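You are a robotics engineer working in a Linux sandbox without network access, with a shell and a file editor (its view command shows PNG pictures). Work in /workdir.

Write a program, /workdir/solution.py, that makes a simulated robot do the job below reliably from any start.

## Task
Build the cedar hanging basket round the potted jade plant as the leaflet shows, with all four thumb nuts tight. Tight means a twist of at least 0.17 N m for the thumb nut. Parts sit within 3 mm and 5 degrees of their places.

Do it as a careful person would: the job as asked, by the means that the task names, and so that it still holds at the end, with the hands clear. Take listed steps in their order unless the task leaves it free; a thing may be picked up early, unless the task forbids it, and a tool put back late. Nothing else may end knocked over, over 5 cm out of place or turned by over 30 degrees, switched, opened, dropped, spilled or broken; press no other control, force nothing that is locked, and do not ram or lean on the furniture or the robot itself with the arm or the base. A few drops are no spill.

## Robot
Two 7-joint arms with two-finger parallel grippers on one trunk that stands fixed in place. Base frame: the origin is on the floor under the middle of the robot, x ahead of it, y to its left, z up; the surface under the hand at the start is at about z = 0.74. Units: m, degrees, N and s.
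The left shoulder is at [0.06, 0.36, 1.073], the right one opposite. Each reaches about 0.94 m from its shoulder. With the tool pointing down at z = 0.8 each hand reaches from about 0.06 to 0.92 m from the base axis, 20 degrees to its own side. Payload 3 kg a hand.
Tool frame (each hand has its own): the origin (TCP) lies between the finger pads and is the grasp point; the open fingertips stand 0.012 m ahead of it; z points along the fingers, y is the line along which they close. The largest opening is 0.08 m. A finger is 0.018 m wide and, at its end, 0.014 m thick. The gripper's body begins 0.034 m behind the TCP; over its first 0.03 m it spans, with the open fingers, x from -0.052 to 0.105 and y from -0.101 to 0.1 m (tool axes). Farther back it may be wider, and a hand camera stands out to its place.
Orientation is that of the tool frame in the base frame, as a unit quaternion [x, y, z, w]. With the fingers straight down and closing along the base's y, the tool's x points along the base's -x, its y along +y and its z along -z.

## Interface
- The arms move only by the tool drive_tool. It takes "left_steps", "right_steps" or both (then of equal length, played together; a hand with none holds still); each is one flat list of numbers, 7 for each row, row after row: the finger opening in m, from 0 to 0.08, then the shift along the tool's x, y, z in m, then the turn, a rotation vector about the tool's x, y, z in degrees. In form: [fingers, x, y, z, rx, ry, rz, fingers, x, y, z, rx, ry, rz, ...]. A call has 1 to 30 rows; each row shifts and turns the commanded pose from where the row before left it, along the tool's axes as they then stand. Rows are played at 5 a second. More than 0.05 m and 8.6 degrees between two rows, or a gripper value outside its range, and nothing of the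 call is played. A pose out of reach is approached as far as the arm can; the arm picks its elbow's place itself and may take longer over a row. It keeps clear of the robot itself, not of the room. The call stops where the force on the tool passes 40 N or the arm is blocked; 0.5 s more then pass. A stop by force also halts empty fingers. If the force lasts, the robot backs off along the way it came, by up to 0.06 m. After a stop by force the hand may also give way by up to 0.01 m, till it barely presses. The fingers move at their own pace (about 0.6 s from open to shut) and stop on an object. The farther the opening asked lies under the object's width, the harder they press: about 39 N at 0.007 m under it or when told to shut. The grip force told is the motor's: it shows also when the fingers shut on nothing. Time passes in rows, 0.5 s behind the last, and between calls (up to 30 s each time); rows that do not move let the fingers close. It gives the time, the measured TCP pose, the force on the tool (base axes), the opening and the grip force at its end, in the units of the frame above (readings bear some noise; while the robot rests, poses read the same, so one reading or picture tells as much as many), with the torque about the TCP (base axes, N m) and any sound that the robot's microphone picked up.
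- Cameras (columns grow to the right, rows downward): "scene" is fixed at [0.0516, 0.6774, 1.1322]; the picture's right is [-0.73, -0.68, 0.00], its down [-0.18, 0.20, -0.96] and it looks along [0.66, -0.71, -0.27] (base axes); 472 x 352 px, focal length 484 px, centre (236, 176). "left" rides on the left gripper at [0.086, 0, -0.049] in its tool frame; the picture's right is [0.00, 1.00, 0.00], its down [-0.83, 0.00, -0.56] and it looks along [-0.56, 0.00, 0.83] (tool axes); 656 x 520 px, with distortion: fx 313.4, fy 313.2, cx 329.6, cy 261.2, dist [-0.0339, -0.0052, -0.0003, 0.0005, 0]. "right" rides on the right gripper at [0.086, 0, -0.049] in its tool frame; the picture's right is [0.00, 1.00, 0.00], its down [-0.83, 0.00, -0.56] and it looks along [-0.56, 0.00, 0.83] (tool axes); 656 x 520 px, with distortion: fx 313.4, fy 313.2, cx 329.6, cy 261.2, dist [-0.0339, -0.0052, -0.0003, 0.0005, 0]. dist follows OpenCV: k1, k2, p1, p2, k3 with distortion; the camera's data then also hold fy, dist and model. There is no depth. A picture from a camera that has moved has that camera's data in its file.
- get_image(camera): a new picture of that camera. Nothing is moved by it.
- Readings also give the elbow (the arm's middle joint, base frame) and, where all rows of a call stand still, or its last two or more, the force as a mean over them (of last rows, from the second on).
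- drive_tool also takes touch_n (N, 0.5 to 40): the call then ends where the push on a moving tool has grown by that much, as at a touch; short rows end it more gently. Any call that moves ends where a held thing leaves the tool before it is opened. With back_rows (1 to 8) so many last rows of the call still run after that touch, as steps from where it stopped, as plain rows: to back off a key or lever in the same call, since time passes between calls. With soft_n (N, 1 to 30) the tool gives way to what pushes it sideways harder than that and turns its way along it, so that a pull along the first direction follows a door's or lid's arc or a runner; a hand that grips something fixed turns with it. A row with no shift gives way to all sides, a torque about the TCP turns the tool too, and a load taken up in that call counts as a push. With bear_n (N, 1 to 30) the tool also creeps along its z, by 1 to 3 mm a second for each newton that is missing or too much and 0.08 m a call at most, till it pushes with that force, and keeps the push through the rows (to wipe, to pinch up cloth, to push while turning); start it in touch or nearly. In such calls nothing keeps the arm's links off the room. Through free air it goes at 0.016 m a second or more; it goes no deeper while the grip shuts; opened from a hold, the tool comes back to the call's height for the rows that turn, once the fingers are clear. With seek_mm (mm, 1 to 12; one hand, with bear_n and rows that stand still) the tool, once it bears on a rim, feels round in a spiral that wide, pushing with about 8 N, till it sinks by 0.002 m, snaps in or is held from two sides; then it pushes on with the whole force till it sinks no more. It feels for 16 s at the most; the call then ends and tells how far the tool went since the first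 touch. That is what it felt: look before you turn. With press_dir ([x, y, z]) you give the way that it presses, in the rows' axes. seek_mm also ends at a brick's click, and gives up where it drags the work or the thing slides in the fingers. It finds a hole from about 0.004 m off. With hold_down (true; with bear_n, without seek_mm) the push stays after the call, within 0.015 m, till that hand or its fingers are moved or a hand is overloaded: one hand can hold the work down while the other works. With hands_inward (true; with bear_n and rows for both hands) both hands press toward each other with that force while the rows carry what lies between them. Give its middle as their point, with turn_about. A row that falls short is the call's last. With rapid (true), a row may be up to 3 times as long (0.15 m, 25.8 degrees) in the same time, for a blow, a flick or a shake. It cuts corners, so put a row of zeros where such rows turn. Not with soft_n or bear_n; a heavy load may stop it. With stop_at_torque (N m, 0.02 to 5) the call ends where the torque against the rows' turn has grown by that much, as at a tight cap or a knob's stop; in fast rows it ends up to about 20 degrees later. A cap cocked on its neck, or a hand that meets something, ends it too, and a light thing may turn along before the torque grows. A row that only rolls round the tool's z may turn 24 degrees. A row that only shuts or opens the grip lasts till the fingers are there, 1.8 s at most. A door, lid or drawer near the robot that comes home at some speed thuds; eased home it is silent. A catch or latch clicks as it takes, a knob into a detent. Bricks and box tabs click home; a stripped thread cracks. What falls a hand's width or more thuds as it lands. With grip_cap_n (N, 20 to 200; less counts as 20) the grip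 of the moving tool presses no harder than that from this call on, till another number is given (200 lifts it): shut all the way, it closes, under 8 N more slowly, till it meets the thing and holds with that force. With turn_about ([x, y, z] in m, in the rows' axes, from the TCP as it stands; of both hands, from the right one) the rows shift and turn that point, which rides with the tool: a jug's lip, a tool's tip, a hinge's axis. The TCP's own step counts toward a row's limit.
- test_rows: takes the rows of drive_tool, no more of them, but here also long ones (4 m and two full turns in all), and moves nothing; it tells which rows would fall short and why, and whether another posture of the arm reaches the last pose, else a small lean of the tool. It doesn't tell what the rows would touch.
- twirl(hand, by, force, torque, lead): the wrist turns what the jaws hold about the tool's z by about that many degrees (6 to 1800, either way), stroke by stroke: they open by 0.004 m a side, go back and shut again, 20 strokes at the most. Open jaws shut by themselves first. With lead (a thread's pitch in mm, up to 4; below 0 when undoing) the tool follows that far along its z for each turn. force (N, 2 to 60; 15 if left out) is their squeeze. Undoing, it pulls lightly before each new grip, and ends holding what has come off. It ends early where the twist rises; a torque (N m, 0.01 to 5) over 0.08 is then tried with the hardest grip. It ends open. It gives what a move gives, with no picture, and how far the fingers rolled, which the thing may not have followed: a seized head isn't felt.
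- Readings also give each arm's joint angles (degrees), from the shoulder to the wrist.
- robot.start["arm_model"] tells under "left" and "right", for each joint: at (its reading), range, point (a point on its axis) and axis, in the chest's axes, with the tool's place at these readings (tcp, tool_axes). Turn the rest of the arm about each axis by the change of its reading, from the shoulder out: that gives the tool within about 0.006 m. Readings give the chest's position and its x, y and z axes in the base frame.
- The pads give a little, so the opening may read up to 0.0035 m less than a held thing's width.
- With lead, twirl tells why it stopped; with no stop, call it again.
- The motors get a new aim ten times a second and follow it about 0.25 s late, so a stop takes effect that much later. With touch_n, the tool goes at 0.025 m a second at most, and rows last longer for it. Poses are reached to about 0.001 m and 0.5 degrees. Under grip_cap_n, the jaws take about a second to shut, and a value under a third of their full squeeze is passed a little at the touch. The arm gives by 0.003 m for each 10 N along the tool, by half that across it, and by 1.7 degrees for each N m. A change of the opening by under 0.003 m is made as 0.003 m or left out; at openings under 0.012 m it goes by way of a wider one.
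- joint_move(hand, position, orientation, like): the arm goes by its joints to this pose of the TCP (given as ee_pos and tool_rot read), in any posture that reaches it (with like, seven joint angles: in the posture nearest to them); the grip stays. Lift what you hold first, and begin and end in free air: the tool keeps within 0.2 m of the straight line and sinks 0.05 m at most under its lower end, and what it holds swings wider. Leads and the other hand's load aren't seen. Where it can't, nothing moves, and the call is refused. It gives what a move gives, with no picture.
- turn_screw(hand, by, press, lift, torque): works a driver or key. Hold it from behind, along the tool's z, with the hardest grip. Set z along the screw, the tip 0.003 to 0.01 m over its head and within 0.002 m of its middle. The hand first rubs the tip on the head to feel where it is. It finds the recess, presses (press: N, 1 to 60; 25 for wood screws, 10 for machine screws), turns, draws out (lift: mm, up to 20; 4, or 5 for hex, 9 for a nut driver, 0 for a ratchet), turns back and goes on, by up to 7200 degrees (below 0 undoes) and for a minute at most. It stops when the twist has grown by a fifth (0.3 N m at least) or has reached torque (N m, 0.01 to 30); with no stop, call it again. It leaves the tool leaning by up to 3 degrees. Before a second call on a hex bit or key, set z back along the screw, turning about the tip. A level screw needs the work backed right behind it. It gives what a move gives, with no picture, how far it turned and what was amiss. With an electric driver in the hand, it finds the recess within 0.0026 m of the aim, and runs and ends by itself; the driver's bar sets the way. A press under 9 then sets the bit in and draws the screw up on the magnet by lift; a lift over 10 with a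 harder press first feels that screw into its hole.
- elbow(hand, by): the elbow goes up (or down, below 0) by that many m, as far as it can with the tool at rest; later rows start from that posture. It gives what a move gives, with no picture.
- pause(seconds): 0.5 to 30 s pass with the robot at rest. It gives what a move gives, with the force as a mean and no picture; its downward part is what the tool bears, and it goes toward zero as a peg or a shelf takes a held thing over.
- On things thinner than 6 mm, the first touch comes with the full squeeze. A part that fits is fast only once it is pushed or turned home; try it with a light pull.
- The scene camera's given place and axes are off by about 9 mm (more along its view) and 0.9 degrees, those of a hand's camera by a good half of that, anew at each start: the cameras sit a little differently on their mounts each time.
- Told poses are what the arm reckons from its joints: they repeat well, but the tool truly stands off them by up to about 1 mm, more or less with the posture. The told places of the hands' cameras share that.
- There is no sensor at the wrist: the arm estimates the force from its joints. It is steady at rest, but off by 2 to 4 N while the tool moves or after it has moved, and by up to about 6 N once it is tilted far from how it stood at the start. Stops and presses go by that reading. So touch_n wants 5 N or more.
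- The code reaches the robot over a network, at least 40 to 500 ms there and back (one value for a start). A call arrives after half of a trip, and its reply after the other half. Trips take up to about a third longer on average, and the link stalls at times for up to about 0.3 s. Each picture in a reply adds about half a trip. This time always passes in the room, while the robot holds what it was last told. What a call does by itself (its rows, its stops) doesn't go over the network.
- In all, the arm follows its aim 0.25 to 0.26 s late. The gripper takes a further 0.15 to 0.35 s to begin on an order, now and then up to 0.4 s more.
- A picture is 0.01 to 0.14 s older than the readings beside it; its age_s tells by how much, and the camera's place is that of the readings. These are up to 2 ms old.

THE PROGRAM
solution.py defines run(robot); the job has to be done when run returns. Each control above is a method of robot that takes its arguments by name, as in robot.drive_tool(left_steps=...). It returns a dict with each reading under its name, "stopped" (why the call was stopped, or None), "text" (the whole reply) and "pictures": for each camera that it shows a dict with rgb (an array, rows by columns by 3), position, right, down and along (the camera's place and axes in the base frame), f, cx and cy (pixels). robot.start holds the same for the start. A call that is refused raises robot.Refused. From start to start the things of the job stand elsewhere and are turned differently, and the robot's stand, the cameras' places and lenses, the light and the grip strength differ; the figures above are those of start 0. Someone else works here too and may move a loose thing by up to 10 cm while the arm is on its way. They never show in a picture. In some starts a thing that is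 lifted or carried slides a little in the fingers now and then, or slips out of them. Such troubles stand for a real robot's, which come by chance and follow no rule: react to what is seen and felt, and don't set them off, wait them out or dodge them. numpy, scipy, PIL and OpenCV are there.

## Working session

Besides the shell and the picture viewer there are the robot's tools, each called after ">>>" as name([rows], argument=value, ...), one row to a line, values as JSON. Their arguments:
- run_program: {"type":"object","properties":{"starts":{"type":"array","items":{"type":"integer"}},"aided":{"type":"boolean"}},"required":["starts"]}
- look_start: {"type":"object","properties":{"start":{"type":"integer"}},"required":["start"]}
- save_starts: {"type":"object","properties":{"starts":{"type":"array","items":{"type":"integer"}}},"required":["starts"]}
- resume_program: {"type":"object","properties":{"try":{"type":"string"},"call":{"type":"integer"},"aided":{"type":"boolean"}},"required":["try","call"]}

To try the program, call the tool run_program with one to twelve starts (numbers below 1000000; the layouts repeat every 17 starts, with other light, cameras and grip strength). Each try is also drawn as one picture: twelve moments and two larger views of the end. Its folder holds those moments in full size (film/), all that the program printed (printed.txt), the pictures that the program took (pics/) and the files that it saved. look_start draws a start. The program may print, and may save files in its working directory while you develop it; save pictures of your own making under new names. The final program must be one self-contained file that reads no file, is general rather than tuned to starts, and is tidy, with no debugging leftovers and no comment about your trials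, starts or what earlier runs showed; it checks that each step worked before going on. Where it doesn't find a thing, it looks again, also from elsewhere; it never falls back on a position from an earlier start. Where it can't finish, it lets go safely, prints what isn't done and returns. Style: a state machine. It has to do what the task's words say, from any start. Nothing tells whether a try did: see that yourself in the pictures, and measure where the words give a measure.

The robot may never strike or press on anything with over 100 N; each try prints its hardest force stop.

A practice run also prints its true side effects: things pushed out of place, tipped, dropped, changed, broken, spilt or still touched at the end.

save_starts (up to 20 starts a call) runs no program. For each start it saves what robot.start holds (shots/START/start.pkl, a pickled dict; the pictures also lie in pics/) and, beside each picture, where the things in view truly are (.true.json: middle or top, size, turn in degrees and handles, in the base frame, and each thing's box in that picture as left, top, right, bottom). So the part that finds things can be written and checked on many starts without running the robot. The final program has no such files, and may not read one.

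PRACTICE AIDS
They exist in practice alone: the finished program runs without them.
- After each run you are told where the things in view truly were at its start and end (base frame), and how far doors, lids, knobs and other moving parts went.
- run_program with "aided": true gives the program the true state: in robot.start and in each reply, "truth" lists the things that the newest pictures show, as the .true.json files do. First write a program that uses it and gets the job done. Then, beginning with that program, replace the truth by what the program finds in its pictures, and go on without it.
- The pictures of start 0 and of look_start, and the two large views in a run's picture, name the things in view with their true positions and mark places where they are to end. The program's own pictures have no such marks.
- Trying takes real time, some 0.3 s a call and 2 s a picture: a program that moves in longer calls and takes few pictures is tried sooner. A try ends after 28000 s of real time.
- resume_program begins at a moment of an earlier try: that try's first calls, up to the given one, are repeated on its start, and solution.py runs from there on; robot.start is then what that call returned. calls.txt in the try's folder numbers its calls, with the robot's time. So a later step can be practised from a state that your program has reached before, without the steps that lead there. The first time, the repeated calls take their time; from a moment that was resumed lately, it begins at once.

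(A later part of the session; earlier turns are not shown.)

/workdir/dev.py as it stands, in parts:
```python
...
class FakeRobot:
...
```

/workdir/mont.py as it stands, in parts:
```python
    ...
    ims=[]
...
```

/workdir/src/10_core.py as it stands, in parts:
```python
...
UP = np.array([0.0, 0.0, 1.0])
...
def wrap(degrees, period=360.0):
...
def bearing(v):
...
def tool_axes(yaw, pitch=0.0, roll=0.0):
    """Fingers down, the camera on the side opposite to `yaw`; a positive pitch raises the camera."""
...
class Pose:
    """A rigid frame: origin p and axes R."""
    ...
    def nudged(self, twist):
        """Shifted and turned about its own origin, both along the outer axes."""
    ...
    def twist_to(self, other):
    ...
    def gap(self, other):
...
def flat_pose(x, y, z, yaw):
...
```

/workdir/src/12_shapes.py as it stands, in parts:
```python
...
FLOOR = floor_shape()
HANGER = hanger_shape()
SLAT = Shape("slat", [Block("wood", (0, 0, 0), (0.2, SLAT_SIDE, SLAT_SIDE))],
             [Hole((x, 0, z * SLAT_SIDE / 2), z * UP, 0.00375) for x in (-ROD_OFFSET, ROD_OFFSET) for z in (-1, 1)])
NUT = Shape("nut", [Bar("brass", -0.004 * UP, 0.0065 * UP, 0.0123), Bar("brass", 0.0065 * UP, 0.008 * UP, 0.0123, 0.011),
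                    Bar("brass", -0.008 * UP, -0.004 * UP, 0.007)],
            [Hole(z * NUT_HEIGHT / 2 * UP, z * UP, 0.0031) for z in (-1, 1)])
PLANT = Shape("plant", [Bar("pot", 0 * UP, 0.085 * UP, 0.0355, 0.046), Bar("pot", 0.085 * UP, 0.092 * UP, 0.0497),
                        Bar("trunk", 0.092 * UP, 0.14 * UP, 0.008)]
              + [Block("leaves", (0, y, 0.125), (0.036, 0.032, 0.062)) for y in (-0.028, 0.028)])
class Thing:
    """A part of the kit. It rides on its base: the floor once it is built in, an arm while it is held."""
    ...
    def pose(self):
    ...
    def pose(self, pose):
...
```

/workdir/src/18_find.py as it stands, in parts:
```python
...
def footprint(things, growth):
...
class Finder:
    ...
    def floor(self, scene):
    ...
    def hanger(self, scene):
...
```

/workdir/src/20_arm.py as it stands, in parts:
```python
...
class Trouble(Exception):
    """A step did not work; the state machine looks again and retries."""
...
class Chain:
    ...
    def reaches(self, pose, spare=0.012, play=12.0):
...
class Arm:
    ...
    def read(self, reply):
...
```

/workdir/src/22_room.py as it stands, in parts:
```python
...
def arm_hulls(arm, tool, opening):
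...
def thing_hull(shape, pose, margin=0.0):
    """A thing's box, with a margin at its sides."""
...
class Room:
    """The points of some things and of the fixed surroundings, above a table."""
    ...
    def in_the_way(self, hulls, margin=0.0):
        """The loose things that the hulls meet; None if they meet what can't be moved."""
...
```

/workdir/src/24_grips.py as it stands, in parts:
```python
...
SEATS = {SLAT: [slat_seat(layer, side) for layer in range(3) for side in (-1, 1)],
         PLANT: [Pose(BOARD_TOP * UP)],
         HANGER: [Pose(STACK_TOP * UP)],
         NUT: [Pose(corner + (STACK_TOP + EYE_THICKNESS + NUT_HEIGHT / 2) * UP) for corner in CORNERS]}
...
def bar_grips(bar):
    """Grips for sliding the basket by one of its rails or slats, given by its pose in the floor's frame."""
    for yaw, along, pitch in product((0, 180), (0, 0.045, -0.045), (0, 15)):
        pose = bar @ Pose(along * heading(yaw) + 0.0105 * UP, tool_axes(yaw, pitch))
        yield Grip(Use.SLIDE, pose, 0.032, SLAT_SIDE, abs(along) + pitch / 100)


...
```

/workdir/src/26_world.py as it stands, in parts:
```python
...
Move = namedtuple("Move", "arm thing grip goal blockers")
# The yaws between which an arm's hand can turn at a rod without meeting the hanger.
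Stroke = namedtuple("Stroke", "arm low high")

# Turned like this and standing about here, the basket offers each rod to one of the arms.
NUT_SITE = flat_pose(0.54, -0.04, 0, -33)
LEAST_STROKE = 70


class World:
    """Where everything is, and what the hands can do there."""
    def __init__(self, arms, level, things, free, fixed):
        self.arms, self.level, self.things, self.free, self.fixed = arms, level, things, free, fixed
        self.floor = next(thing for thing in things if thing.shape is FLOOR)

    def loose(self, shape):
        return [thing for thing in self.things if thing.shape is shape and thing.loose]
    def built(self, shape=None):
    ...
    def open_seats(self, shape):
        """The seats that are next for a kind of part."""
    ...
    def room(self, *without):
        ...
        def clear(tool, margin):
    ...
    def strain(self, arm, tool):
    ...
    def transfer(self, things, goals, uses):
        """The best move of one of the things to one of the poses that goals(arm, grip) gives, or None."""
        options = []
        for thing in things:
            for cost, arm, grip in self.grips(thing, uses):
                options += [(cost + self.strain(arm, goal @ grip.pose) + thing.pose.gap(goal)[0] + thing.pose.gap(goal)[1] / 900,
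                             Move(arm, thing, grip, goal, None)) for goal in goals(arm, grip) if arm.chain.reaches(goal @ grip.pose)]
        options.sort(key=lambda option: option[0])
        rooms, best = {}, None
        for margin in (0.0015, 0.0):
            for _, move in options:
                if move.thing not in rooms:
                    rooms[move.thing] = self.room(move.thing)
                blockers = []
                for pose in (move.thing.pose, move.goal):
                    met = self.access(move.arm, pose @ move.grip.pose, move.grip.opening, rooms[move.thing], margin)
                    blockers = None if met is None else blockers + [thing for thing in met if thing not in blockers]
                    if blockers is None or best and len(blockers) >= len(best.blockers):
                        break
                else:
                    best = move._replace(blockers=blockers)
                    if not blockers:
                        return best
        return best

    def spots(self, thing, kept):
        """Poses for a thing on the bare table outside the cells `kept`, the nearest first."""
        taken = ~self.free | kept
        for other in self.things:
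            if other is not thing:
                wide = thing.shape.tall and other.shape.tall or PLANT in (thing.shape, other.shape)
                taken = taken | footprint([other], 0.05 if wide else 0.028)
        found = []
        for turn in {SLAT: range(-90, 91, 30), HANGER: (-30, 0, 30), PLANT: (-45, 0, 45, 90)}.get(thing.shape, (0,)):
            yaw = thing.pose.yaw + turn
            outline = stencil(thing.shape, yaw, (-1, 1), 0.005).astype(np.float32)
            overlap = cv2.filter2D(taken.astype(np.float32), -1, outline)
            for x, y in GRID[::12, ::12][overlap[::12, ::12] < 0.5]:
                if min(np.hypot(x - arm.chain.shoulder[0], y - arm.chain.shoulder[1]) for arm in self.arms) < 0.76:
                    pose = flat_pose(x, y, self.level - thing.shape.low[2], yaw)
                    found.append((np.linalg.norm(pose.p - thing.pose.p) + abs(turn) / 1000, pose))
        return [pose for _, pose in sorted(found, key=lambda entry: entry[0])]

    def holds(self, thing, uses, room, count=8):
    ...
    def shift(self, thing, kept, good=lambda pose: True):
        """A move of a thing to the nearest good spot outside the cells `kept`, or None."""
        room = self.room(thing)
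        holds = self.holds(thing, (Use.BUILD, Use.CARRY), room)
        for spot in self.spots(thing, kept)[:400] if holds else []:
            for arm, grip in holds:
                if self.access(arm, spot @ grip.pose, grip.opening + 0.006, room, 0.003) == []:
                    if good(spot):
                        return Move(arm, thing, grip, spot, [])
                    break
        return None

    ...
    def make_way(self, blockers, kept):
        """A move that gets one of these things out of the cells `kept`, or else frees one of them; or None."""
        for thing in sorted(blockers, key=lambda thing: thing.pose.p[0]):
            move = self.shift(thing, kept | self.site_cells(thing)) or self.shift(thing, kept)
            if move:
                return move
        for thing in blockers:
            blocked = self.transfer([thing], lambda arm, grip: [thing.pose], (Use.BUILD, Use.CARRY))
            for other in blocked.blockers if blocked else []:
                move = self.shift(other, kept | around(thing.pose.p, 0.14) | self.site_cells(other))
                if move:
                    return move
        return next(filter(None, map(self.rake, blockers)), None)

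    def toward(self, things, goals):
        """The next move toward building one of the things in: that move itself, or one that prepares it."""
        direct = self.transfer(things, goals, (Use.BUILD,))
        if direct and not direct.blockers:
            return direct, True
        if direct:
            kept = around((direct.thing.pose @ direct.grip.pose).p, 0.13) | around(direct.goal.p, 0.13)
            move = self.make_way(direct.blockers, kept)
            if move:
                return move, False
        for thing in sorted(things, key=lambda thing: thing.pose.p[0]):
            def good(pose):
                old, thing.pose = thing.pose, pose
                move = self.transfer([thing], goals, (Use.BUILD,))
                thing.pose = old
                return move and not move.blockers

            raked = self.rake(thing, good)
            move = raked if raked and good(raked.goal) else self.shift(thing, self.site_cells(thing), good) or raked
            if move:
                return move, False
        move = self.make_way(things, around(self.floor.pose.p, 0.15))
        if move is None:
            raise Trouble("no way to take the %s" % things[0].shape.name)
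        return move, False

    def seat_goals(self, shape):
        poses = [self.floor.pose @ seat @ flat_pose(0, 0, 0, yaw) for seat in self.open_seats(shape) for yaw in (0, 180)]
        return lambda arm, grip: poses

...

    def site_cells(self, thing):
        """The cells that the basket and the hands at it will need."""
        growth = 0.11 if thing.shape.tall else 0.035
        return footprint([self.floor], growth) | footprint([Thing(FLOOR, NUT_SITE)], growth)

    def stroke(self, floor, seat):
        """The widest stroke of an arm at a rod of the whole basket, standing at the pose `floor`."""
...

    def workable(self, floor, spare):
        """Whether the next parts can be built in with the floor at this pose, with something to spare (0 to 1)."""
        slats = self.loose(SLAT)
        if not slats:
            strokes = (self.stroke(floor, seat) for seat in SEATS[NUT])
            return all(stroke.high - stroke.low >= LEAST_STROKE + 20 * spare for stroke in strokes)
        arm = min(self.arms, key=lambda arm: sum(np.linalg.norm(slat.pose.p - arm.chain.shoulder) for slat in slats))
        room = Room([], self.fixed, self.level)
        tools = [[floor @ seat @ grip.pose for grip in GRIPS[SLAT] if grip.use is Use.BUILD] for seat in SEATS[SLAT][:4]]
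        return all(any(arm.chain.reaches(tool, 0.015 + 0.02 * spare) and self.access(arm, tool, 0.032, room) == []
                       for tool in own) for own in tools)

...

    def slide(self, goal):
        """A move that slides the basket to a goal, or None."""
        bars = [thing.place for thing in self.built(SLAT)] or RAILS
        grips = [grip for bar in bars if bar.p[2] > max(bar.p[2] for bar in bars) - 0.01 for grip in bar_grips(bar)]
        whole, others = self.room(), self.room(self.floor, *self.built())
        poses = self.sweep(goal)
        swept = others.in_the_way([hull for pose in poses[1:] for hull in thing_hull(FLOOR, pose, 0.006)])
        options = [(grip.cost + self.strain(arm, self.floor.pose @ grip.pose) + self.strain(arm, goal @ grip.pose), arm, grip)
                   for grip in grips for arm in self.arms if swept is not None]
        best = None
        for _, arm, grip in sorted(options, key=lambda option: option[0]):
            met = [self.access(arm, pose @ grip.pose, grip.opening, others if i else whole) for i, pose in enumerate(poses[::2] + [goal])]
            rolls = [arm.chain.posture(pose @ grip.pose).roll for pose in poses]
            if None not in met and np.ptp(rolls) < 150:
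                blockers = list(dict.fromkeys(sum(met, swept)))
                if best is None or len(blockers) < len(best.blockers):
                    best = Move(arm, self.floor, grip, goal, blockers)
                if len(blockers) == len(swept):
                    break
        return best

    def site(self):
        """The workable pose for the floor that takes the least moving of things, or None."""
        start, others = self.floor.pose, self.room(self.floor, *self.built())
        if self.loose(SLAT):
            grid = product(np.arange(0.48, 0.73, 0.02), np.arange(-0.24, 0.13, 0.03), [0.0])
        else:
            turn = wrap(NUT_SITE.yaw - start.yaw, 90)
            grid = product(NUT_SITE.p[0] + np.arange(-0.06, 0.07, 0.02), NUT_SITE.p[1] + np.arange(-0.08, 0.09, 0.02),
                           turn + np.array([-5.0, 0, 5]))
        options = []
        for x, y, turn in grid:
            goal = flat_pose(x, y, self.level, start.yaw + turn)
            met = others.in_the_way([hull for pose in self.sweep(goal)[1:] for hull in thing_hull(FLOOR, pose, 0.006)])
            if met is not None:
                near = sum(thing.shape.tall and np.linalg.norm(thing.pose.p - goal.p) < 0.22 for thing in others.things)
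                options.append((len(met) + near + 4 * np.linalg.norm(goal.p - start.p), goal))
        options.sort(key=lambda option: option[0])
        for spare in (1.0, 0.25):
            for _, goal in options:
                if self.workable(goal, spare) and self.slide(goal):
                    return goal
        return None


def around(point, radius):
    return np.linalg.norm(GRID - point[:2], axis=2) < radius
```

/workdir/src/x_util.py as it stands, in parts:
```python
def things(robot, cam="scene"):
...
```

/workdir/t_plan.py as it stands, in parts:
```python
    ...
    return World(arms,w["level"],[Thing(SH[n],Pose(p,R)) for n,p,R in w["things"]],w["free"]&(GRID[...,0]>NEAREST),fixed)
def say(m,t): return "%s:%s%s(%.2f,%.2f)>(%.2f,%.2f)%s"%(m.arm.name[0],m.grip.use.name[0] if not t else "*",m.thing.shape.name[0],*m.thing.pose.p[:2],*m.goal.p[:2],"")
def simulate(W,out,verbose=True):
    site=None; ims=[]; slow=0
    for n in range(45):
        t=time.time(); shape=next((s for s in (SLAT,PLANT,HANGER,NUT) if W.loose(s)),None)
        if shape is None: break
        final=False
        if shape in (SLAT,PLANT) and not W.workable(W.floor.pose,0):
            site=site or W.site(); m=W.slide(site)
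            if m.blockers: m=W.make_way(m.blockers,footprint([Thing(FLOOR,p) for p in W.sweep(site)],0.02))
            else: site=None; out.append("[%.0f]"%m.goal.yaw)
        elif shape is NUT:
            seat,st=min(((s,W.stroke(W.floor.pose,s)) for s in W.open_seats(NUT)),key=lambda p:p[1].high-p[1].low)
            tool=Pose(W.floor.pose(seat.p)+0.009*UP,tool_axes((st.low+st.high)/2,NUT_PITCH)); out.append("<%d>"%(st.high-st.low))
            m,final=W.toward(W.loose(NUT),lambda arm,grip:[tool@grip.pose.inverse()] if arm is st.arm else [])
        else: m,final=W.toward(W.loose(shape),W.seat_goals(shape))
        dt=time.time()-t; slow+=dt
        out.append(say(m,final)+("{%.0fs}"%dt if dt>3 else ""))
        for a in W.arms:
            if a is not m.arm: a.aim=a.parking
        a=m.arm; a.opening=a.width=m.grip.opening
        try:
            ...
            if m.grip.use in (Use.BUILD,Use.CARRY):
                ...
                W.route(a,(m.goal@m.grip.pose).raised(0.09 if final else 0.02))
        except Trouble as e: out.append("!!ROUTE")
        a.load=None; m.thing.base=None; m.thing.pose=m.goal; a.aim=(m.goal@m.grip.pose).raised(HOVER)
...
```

```bash
cd /workdir && python3 - <<'E'
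s=open('src/26_world.py').read()
a=s.index('    def workable('); b=s.index('    def slide(')
s=s[:a]+'''    def workable(self, floor, least=LEAST_STROKE):
        """Whether all nuts can be turned with the floor at this pose."""
        return all(stroke.high - stroke.low >= least for stroke in (self.stroke(floor, seat) for seat in SEATS[NUT]))

    def sweep(self, goal):
        """The floor's poses on its way to a goal: toward the robot, then sideways, then round."""
        start = self.floor.pose
        corners = [start, Pose([goal.p[0], *start.p[1:]], start.R), Pose(goal.p, start.R), goal]
        poses = [start]
        for a, b in zip(corners, corners[1:]):
            count = int(max(a.gap(b)[0] / 0.03, a.gap(b)[1] / 6)) + 1
            poses += [a.nudged(a.twist_to(b) * (i + 1) / count) for i in range(count)]
        return poses

'''+s[b:]
a=s.index('    def site(self)'); b=s.index('def around(')
s=s[:a]+'''    def site(self):
        """The workable pose for the floor that takes the least moving of things."""
        start, others = self.floor.pose, self.room(self.floor, *self.built())
        options = []
        for dx, dy, turn in product(np.arange(-0.06, 0.07, 0.02), np.arange(-0.08, 0.07, 0.02), (-5, 0, 5)):
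            goal = flat_pose(*NUT_SITE.p[:2] + (dx, dy), self.level, start.yaw + wrap(NUT_SITE.yaw - start.yaw, 90) + turn)
            met = others.in_the_way([hull for pose in self.sweep(goal)[1:] for hull in thing_hull(FLOOR, pose, 0.006)])
            if met is not None:
                near = sum(thing.shape.tall and np.linalg.norm(thing.pose.p - goal.p) < 0.22 for thing in others.things)
                options.append((len(met) + near + 4 * np.hypot(dx, dy) + abs(turn) / 50, goal))
        options.sort(key=lambda option: option[0])
        for least in (LEAST_STROKE + 20, LEAST_STROKE + 5):
            for _, goal in options:
                if self.workable(goal, least) and self.slide(goal):
                    return goal
        raise Trouble("no place for the basket")


'''+s[b:]
s=s.replace("footprint([self.floor], growth) | footprint([Thing(FLOOR, NUT_SITE)], growth)","footprint([self.floor], growth) | footprint([Thing(FLOOR, self.goal or self.floor.pose)], growth)")
s=s.replace("        self.floor = next(thing for thing in things if thing.shape is FLOOR)\n","        self.floor = next(thing for thing in things if thing.shape is FLOOR)\n        self.goal = None\n")
s=s.replace('''        return best

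    def site(self)''','''        return best

    def toward_site(self):
        """The next move toward getting the basket to a workable place."""
        self.goal = self.goal or self.site()
        move = self.slide(self.goal)
        if move and move.blockers:
            tools = [around((pose @ move.grip.pose).p, 0.12) for pose in (self.floor.pose, self.goal)]
            kept = footprint([Thing(FLOOR, pose) for pose in self.sweep(self.goal)], 0.015)
            tall = any(thing.shape.tall for thing in move.blockers)
            move = self.make_way(move.blockers, kept | np.any(tools, 0) if tall else kept)
        if move is None:
            raise Trouble("no way to bring the basket within reach")
        return move

    def site(self)''')
open('src/26_world.py','w').write(s)
s=open('src/24_grips.py').read()
s=s.replace('product((0, 180), (0, 0.045, -0.045), (0, 15)):','product((0, 180), (0, 0.03, 0.045, -0.045), (0, 15)):')
open('src/24_grips.py','w').write(s)
s=open('t_plan.py').read()
a=s.index("        if shape in (SLAT,PLANT)"); b=s.index("        elif shape is NUT")
s=s[:a]+'''        if shape in (SLAT,PLANT) and not W.workable(W.floor.pose):
            m=W.toward_site()
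            if m.thing is W.floor: out.append("[%.0f]"%m.goal.yaw); W.goal=None
'''+s[b:]
open('t_plan.py','w').write(s)
E
python3 t_plan.py 014
```

```text
{'slat': [4, 68, 0, 42], 'nut': [18, 18, 0, 0], 'plant': [2, 0, 0, 0], 'hanger': [6, 28, 0, 0]}
start35 r:Bs(0.46,-0.04)>(0.39,0.15) r:Bn(0.54,-0.24)>(0.54,-0.30) r:Bn(0.54,-0.12)>(0.48,-0.30) l:Bn(0.56,-0.06)>(0.57,0.12) [57] r:Sf(0.72,-0.16)>(0.52,-0.08) l:*s(0.39,0.15)>(0.45,-0.04) l:*s(0.65,0.10)>(0.59,-0.12) l:*s(0.46,0.21)>(0.56,-0.01) l:*s(0.71,0.14)>(0.48,-0.15) l:*s(0.76,0.11)>(0.59,-0.12) l:Rs(0.83,0.17)>(0.80,0.17) l:*s(0.80,0.17)>(0.45,-0.04) r:*p(0.57,-0.44)>(0.52,-0.08) r:*h(0.85,-0.46)>(0.52,-0.08) <94> r:*n(0.54,-0.30)>(0.54,-0.19) <120> l:*n(0.57,0.12)>(0.50,0.03) <120> r:*n(0.48,-0.30)>(0.41,-0.10) <120> 
   FAIL Trouble('no way to take the nut')
start36 17 moves, plan 9s: l:Bs(0.40,0.01)>(0.45,0.15){4s} r:Bn(0.60,-0.06)>(0.54,0.09) [57] r:Sf(0.75,-0.13)>(0.48,-0.08) l:*s(0.45,0.15)>(0.41,-0.04) l:*s(0.68,0.10)>(0.55,-0.12) l:*s(0.62,0.14)>(0.52,-0.01) l:*s(0.73,0.14)>(0.44,-0.15) l:*s(0.78,0.12)>(0.55,-0.12) l:Rs(0.84,0.14)>(0.80,0.14) l:*s(0.80,0.14)>(0.41,-0.04) r:*p(0.61,-0.46)>(0.48,-0.08) r:Ch(0.89,-0.45)>(0.81,-0.45) r:*h(0.81,-0.45)>(0.48,-0.08) <105> r:*n(0.77,-0.28)>(0.50,-0.19) <120> l:*n(0.54,0.09)>(0.46,0.03) <120> r:*n(0.74,-0.34)>(0.37,-0.10) <120> l:*n(0.62,0.00)>(0.59,-0.06)
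start37 18 moves, plan 11s: l:Bn(0.52,-0.21)>(0.39,-0.24) r:Bn(0.52,-0.09)>(0.39,0.06) [57] r:Sf(0.71,-0.13)>(0.52,-0.04) l:*s(0.69,0.12)>(0.59,-0.08) r:*s(0.48,0.13)>(0.45,0.00) l:*s(0.63,0.18)>(0.56,0.03) l:*s(0.75,0.13)>(0.48,-0.11) l:Rs(0.79,0.10)>(0.76,0.11) l:*s(0.76,0.11)>(0.59,-0.08) l:Rs(0.83,0.13)>(0.78,0.13) l:*s(0.78,0.13)>(0.45,0.00) r:*p(0.49,-0.34)>(0.52,-0.04) r:*h(0.78,-0.48)>(0.52,-0.04) <119> r:*n(0.39,-0.24)>(0.54,-0.15) <120> l:*n(0.39,0.06)>(0.50,0.07) <120> r:*n(0.79,-0.27)>(0.41,-0.06) <120> r:Bn(0.83,-0.35)>(0.51,-0.30) <120> l:*n(0.51,-0.30)>(0.63,-0.02)
start38 r:Bn(0.50,-0.07)>(0.45,0.03){3s} l:Bn(0.55,-0.03)>(0.69,-0.00) r:Bn(0.58,-0.20)>(0.51,-0.30) [52] r:Sf(0.72,-0.16)>(0.54,-0.12) l:*s(0.39,0.07)>(0.48,-0.07) r:*s(0.61,0.09)>(0.60,-0.17) l:*s(0.51,0.12)>(0.59,-0.06) l:*s(0.71,0.17)>(0.49,-0.18) l:*s(0.78,0.15)>(0.48,-0.07) l:Rs(0.83,0.13)>(0.78,0.13) l:*s(0.78,0.13)>(0.60,-0.17) r:*p(0.60,-0.38)>(0.54,-0.12) r:*h(0.89,-0.41)>(0.54,-0.12) <100> r:*n(0.51,-0.30)>(0.55,-0.23) <120> l:*n(0.45,0.03)>(0.53,-0.01) <120> l:Bn(0.69,-0.00)>(0.69,0.03) <120> r:*n(0.69,0.03)>(0.43,-0.13) <120> 
   FAIL Trouble('no way to take the nut')
start39 19 moves, plan 14s: l:Bs(0.42,0.01)>(0.45,0.12){3s} l:Bn(0.45,-0.11)>(0.45,-0.27) l:Bn(0.54,-0.15)>(0.60,0.03) r:Cn(0.57,-0.21)>(0.45,-0.33) [57] r:Sf(0.71,-0.13)>(0.50,-0.10) l:*s(0.45,0.12)>(0.43,-0.06) l:*s(0.57,0.11)>(0.57,-0.14) l:*s(0.78,0.17)>(0.54,-0.03) l:*s(0.69,0.11)>(0.46,-0.17) l:*s(0.73,0.14)>(0.57,-0.14) l:Rs(0.84,0.13)>(0.81,0.13) l:*s(0.81,0.13)>(0.43,-0.06) !!ROUTE r:*p(0.58,-0.32)>(0.50,-0.10) r:*h(0.71,-0.50)>(0.50,-0.10) <90> r:*n(0.45,-0.27)>(0.52,-0.21) <120> l:*n(0.60,0.03)>(0.48,0.01) <120> r:*n(0.45,-0.33)>(0.39,-0.12) <120> r:Bn(0.69,-0.31)>(0.45,-0.30) <120> l:*n(0.45,-0.30)>(0.61,-0.08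)
start40 17 moves, plan 11s: r:Cs(0.55,-0.15)>(0.60,-0.42) [57] r:Sf(0.73,-0.13)>(0.52,-0.08) l:*s(0.59,0.13)>(0.45,-0.04) r:*s(0.44,0.13)>(0.59,-0.12) l:*s(0.71,0.22)>(0.56,-0.01) r:*s(0.60,-0.42)>(0.48,-0.15) l:Rs(0.77,0.09)>(0.74,0.08) l:*s(0.74,0.08)>(0.59,-0.12) l:Rs(0.84,0.16)>(0.81,0.16) l:*s(0.81,0.16)>(0.45,-0.04) !!ROUTE r:*p(0.46,-0.35)>(0.52,-0.08) r:*h(0.78,-0.48)>(0.52,-0.08) <94> r:*n(0.66,-0.28)>(0.54,-0.19) <120> l:*n(0.65,0.22)>(0.50,0.03) <120> r:*n(0.76,-0.27)>(0.41,-0.10) <120> r:Bn(0.83,-0.31)>(0.48,-0.30) <120> l:*n(0.48,-0.30)>(0.63,-0.06)
start41 18 moves, plan 9s: l:Bn(0.55,0.00)>(0.45,0.12) r:Bn(0.56,-0.20)>(0.51,-0.27) l:Bn(0.58,-0.15)>(0.45,-0.24) [57] r:Sf(0.73,-0.10)>(0.50,-0.08) l:*s(0.57,0.13)>(0.43,-0.04) l:*s(0.62,0.12)>(0.57,-0.12) l:*s(0.68,0.15)>(0.54,-0.01) l:*s(0.73,0.12)>(0.46,-0.15) l:*s(0.79,0.13)>(0.57,-0.12) l:Rs(0.84,0.15)>(0.81,0.15) l:*s(0.81,0.15)>(0.43,-0.04) r:*p(0.62,-0.34)>(0.50,-0.08) r:Ch(0.91,-0.42)>(0.81,-0.42) r:*h(0.81,-0.42)>(0.50,-0.08) <99> r:*n(0.51,-0.27)>(0.52,-0.19) <120> l:*n(0.45,0.12)>(0.48,0.03) <120> r:*n(0.45,-0.24)>(0.39,-0.10) <120> l:*n(0.53,0.11)>(0.61,-0.06)
start42 21 moves, plan 14s: l:Bs(0.52,-0.00)>(0.51,0.18) r:Bn(0.62,-0.20)>(0.69,-0.39) r:Bn(0.63,-0.09)>(0.69,0.03) r:Bn(0.66,-0.27)>(0.75,-0.36) [57] r:Sf(0.79,-0.18)>(0.52,-0.04) l:*s(0.51,0.18)>(0.45,0.00) l:*s(0.65,0.20)>(0.59,-0.08) r:*s(0.77,-0.05)>(0.56,0.03) l:*s(0.75,0.10)>(0.48,-0.11) l:Rs(0.83,0.17)>(0.79,0.17) l:*s(0.79,0.17)>(0.59,-0.08) l:Rs(0.90,0.09)>(0.83,0.09) l:Rs(0.83,0.09)>(0.76,0.09) !!ROUTE l:*s(0.76,0.09)>(0.45,0.00) r:*p(0.54,-0.40)>(0.52,-0.04) r:*h(0.81,-0.50)>(0.52,-0.04) <119> r:*n(0.69,-0.39)>(0.54,-0.15) <120> l:*n(0.69,0.03)>(0.50,0.07) <120> r:*n(0.75,-0.36)>(0.41,-0.06) <120> r:Bn(0.86,-0.36)>(0.51,-0.30) <120>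 l:*n(0.51,-0.30)>(0.63,-0.02)
start49 22 moves, plan 15s: l:Bs(0.48,-0.03)>(0.39,0.03){4s} r:Bp(0.52,-0.24)>(0.48,-0.36) l:Bs(0.62,0.10)>(0.63,0.24) r:Bn(0.63,-0.25)>(0.60,-0.33) r:Bn(0.64,-0.13)>(0.42,-0.12) [57] r:Sf(0.80,-0.18)>(0.56,-0.02) r:*s(0.39,0.03)>(0.49,0.02) l:*s(0.63,0.24)>(0.63,-0.06) l:*s(0.77,0.12)>(0.60,0.05) l:Cs(0.71,0.09)>(0.75,0.09) l:*s(0.75,0.09)>(0.52,-0.09) l:Rs(0.84,0.09)>(0.80,0.09) l:*s(0.80,0.09)>(0.63,-0.06) l:Rs(0.89,0.09)>(0.80,0.09) !!ROUTE l:*s(0.80,0.09)>(0.49,0.02) !!ROUTE r:*p(0.48,-0.36)>(0.56,-0.02) r:*h(0.79,-0.50)>(0.56,-0.02) <110> l:*n(0.42,-0.12)>(0.67,0.00) <119> r:*n(0.60,-0.33)>(0.58,-0.13) <120> r:Bn(0.60,-0.39)>(0.54,-0.30) <120> l:*n(0.54,-0.30)>(0.54,0.09) <120> r:*n(0.70,-0.35)>(0.45,-0.04)
```

```bash
cd /workdir && python3 - <<'E'
from dev import *
print(FakeRobot().start["arm_model"]["left"]["range"], FakeRobot().start["arm_model"]["right"]["range"])
E
python3 - <<'E'
s=open('/workdir/src/26_world.py').read()
a=s.index('    def site_cells('); b=s.index('    def sweep(')
s=s[:a]+'''    def strokes(self, floor, seat):
        """For each arm its widest stroke at a rod of the whole basket, with the floor at the pose `floor`."""
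        room = Room([], np.vstack([self.fixed, floor(UPPER_WORKS)]), self.level)
        nut = floor(seat.p)
        for arm in self.arms:
            best, low = Stroke(arm, 0, 0), None
            for yaw in bearing(floor.p - nut) + np.arange(-70, 71, 5.0):
                tools = [Pose(nut + z * UP, tool_axes(yaw, NUT_PITCH)) for z in (0.009, 0.035)]
                if all(arm.chain.reaches(tool) and room.clear(arm_hulls(arm, tool, 0.035)[1:]) for tool in tools):
                    low = yaw if low is None else low
                    best = Stroke(arm, low, yaw) if yaw - low > best.width else best
                else:
                    low = None
            yield best

    def workable(self, floor, least=LEAST_STROKE):
        """Whether all nuts can be turned with the floor at this pose."""
        return all(any(stroke.width >= least for stroke in self.strokes(floor, seat)) for seat in SEATS[NUT])

    def next_rod(self):
        """The seat of a nut that is hardest to work at, and the strokes that are good there."""
        choices = []
        for seat in self.open_seats(NUT):
            strokes = list(self.strokes(self.floor.pose, seat))
            widest = max(stroke.width for stroke in strokes)
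            strokes = [stroke for stroke in strokes if stroke.width >= min(widest, 100)]
            choices.append(((len(strokes), widest), seat, strokes))
        return min(choices, key=lambda choice: choice[0])[1:]

    def later_room(self, thing):
        """The room round a thing once the whole basket stands at its site."""
        others = [other for other in self.things if other is not thing]
        return Room(others, np.vstack([self.fixed, (self.goal or self.floor.pose)(WHOLE_BASKET)]), self.level)

    def stranded(self, goal):
        """The loose things that the basket at a goal would keep the hands from."""
        room = Room([], goal(WHOLE_BASKET), self.level)
        return [thing for thing in self.things if thing.loose and np.linalg.norm(thing.pose.p - goal.p) < 0.27
                and not self.holds(thing, (Use.BUILD,), room, 1)]

'''+s[b:]
s=s.replace('''# The yaws between which an arm's hand can turn at a rod without meeting the hanger.
Stroke = namedtuple("Stroke", "arm low high")
''','''

class Stroke(namedtuple("Stroke", "arm low high")):
    """The yaws between which an arm's hand can turn at a rod without meeting the hanger."""

    @property
    def width(self):
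        return self.high - self.low

''')
s=s.replace("LEAST_STROKE = 70\n",'''LEAST_STROKE = 70
UPPER_WORKS = np.vstack([SEATS[shape][0](shape.cloud) for shape in (PLANT, HANGER)])
WHOLE_BASKET = np.vstack([UPPER_WORKS, FLOOR.cloud] + [seat(SLAT.cloud) for seat in SEATS[SLAT]])
''')
s=s.replace("self.shift(thing, kept | self.site_cells(thing)) or self.shift(thing, kept)","self.shift(thing, kept)")
s=s.replace(" | self.site_cells(other))",")").replace("self.shift(thing, self.site_cells(thing), good)","self.shift(thing, False, good)")
s=s.replace('''        room = self.room(thing)
        holds = self.holds(thing, (Use.BUILD, Use.CARRY), room)
        for spot in self.spots(thing, kept)[:400] if holds else []:''','''        holds, room = self.holds(thing, (Use.BUILD, Use.CARRY), self.room(thing)), self.later_room(thing)
        for spot in self.spots(thing, kept)[:400] if holds else []:''')
s=s.replace("        taken = ~self.free | kept\n","        taken = ~self.free | kept | footprint([Thing(FLOOR, self.goal or self.floor.pose)], 0.11 if thing.shape.tall else 0.03)\n")
s=s.replace('''                if min(np.hypot(x - arm.chain.shoulder[0], y - arm.chain.shoulder[1]) for arm in self.arms) < 0.76:
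                    pose = flat_pose(x, y, self.level - thing.shape.low[2], yaw)
                    found.append((np.linalg.norm(pose.p - thing.pose.p) + abs(turn) / 1000, pose))''','''                pose = flat_pose(x, y, self.level - thing.shape.low[2], yaw)
                far = [np.linalg.norm((pose.p - arm.chain.shoulder)[:2]) > 0.76 for arm in self.arms]
                if not all(far):
                    found.append((np.linalg.norm(pose.p - thing.pose.p) + abs(turn) / 1000 + 0.08 * any(far), pose))''')
s=s.replace('''        options = [(grip.cost + self.strain(arm, self.floor.pose @ grip.pose)''','''        swept = swept if swept is None else list(dict.fromkeys(swept + self.stranded(goal)))
        options = [(grip.cost + self.strain(arm, self.floor.pose @ grip.pose)''')
s=s.replace('''            met = others.in_the_way([hull for pose in self.sweep(goal)[1:] for hull in thing_hull(FLOOR, pose, 0.006)])
            if met is not None:''','''            hulls = [hull for pose in self.sweep(goal)[1:] for hull in thing_hull(FLOOR, pose, 0.006)]
            met = others.in_the_way(hulls + thing_hull(FLOOR, goal, 0.045))
            if met is not None:''')
s=s.replace("product(np.arange(-0.06, 0.07, 0.02), np.arange(-0.08","product(np.arange(-0.04, 0.07, 0.02), np.arange(-0.08")
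s=s.replace('''    def seat_goals(self, shape):''','''    def nut_goals(self, seat, strokes):
        """The nut is set on its rod halfway through a stroke."""
        tools = {stroke.arm: Pose(self.floor.pose(seat.p), tool_axes(stroke.low + stroke.width / 2, NUT_PITCH)) for stroke in strokes}
        return lambda arm, grip: [Pose(tools[arm].p, tools[arm].R @ grip.pose.R.T)] if arm in tools else []

    def seat_goals(self, shape):''')
open('/workdir/src/26_world.py','w').write(s)
s=open('/workdir/t_plan.py').read()
a=s.index("            seat,st="); b=s.index("        else: m,final")
s=s[:a]+'''            seat,st=W.next_rod(); out.append("<%d>"%st[0].width)
            m,final=W.toward(W.loose(NUT),W.nut_goals(seat,st))
'''+s[b:]
s=s.replace('out.append("!!ROUTE")','out.append("!!ROUTE%d"%(a.load is not None)); FAILS.append((a,a.aim,a.load,m))')
s=s.replace("def say(","FAILS=[]\ndef say(")
open('/workdir/t_plan.py','w').write(s)
E
python3 t_plan.py 014_start35 014_start38 014_start39 014_start49
```

```text
[[-164.0, 164.0], [-99.0, 99.0], [-164.0, 164.0], [6.0, 174.0], [-164.0, 164.0], [-33.0, 179.0], [-209.0, 119.0]] [[-164.0, 164.0], [-99.0, 99.0], [-164.0, 164.0], [6.0, 174.0], [-164.0, 164.0], [-33.0, 179.0], [-209.0, 119.0]]
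{'slat': [4, 68, 0, 42], 'nut': [18, 18, 0, 0], 'plant': [2, 0, 0, 0], 'hanger': [6, 28, 0, 0]}
start35 18 moves, plan 18s: r:Bs(0.46,-0.04)>(0.39,0.15){8s} r:Bn(0.54,-0.24)>(0.42,-0.30) l:Bn(0.54,-0.12)>(0.57,0.12) l:Bn(0.56,-0.06)>(0.57,0.18) [57] r:Sf(0.72,-0.16)>(0.50,-0.10) l:*s(0.39,0.15)>(0.43,-0.06) l:*s(0.65,0.10)>(0.57,-0.14) l:*s(0.46,0.21)>(0.54,-0.03) l:*s(0.71,0.14)>(0.46,-0.17) l:*s(0.76,0.11)>(0.57,-0.14) l:Rs(0.83,0.17)>(0.80,0.17) l:*s(0.80,0.17)>(0.43,-0.06) r:*p(0.57,-0.44)>(0.50,-0.10) r:*h(0.85,-0.46)>(0.50,-0.10) <90> r:*n(0.42,-0.30)>(0.52,-0.21) <120> l:*n(0.56,0.05)>(0.48,0.01) <120> r:*n(0.57,0.12)>(0.39,-0.12) <120> l:*n(0.57,0.18)>(0.61,-0.08)
start38 19 moves, plan 19s: r:Bn(0.50,-0.07)>(0.42,-0.15){8s} l:Bs(0.51,0.12)>(0.51,0.21) l:Bn(0.55,-0.03)>(0.45,0.09) r:Bn(0.58,-0.20)>(0.42,-0.21) l:Bs(0.61,0.09)>(0.63,0.18) [57] r:Sf(0.72,-0.16)>(0.56,-0.06) l:*s(0.39,0.07)>(0.49,-0.02) l:*s(0.63,0.18)>(0.63,-0.10) l:*s(0.51,0.21)>(0.60,0.01) l:*s(0.71,0.17)>(0.52,-0.13) l:*s(0.78,0.15)>(0.49,-0.02) l:Rs(0.83,0.13)>(0.78,0.13) l:*s(0.78,0.13)>(0.63,-0.10) r:*p(0.60,-0.38)>(0.56,-0.06) r:*h(0.89,-0.41)>(0.56,-0.06) <99> r:*n(0.58,-0.28)>(0.58,-0.17) <120> l:*n(0.45,0.09)>(0.54,0.05) <120> r:*n(0.42,-0.15)>(0.45,-0.08) <120> l:*n(0.42,-0.21)>(0.67,-0.04)
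start39 20 moves, plan 21s: r:Bs(0.42,0.01)>(0.45,0.15){7s} r:Bn(0.45,-0.11)>(0.42,-0.27){3s} l:Bn(0.54,-0.15)>(0.63,0.06) l:Bs(0.57,0.11)>(0.57,0.18) r:Cn(0.57,-0.21)>(0.45,-0.33) [57] r:Sf(0.71,-0.13)>(0.50,-0.06) r:*s(0.45,0.15)>(0.43,-0.02) l:*s(0.57,0.18)>(0.57,-0.10) l:*s(0.78,0.17)>(0.54,0.01) l:*s(0.69,0.11)>(0.46,-0.13) l:*s(0.73,0.14)>(0.57,-0.10) l:Rs(0.84,0.13)>(0.81,0.13) l:*s(0.81,0.13)>(0.43,-0.02) !!ROUTE0 r:*p(0.58,-0.32)>(0.50,-0.06) r:*h(0.71,-0.50)>(0.50,-0.06) <109> r:*n(0.42,-0.27)>(0.52,-0.17) <120> l:*n(0.63,0.06)>(0.48,0.05) <120> r:*n(0.45,-0.33)>(0.39,-0.08) <120> r:Bn(0.69,-0.31)>(0.48,-0.27) <120> l:*n(0.48,-0.27)>(0.61,-0.04)
start49 44 moves, plan 47s: l:Bs(0.48,-0.03)>(0.48,0.24){4s} r:Bp(0.52,-0.24)>(0.48,-0.36) l:Bs(0.62,0.10)>(0.63,0.24) r:Bn(0.63,-0.25)>(0.60,-0.33) r:Bn(0.64,-0.13)>(0.78,-0.33) l:Cs(0.71,0.09)>(0.69,0.06) l:Cs(0.69,0.06)>(0.69,0.06) l:Cs(0.69,0.06)>(0.69,0.06) l:Cs(0.69,0.06)>(0.69,0.06) l:Cs(0.69,0.06)>(0.69,0.06) l:Cs(0.69,0.06)>(0.69,0.06) l:Cs(0.69,0.06)>(0.69,0.06) l:Cs(0.69,0.06)>(0.69,0.06) l:Cs(0.69,0.06)>(0.69,0.06) l:Cs(0.69,0.06)>(0.69,0.06) l:Cs(0.69,0.06)>(0.69,0.06) l:Cs(0.69,0.06)>(0.69,0.06) l:Cs(0.69,0.06)>(0.69,0.06) l:Cs(0.69,0.06)>(0.69,0.06) l:Cs(0.69,0.06)>(0.69,0.06) l:Cs(0.69,0.06)>(0.69,0.06) l:Cs(0.69,0.06)>(0.69,0.06) l:Cs(0.69,0.06)>(0.69,0.06) l:Cs(0.69,0.06)>(0.69,0.06) l:Cs(0.69,0.06)>(0.69,0.06) l:Cs(0.69,0.06)>(0.69,0.06) l:Cs(0.69,0.06)>(0.69,0.06) l:Cs(0.69,0.06)>(0.69,0.06) l:Cs(0.69,0.06)>(0.69,0.06) l:Cs(0.69,0.06)>(0.69,0.06) l:Cs(0.69,0.06)>(0.69,0.06) l:Cs(0.69,0.06)>(0.69,0.06) l:Cs(0.69,0.06)>(0.69,0.06) l:Cs(0.69,0.06)>(0.69,0.06) l:Cs(0.69,0.06)>(0.69,0.06) l:Cs(0.69,0.06)>(0.69,0.06) l:Cs(0.69,0.06)>(0.69,0.06) l:Cs(0.69,0.06)>(0.69,0.06) l:Cs(0.69,0.06)>(0.69,0.06) l:Cs(0.69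,0.06)>(0.69,0.06) l:Cs(0.69,0.06)>(0.69,0.06) l:Cs(0.69,0.06)>(0.69,0.06) l:Cs(0.69,0.06)>(0.69,0.06) l:Cs(0.69,0.06)>(0.69,0.06) l:Cs(0.69,0.06)>(0.69,0.06)
```

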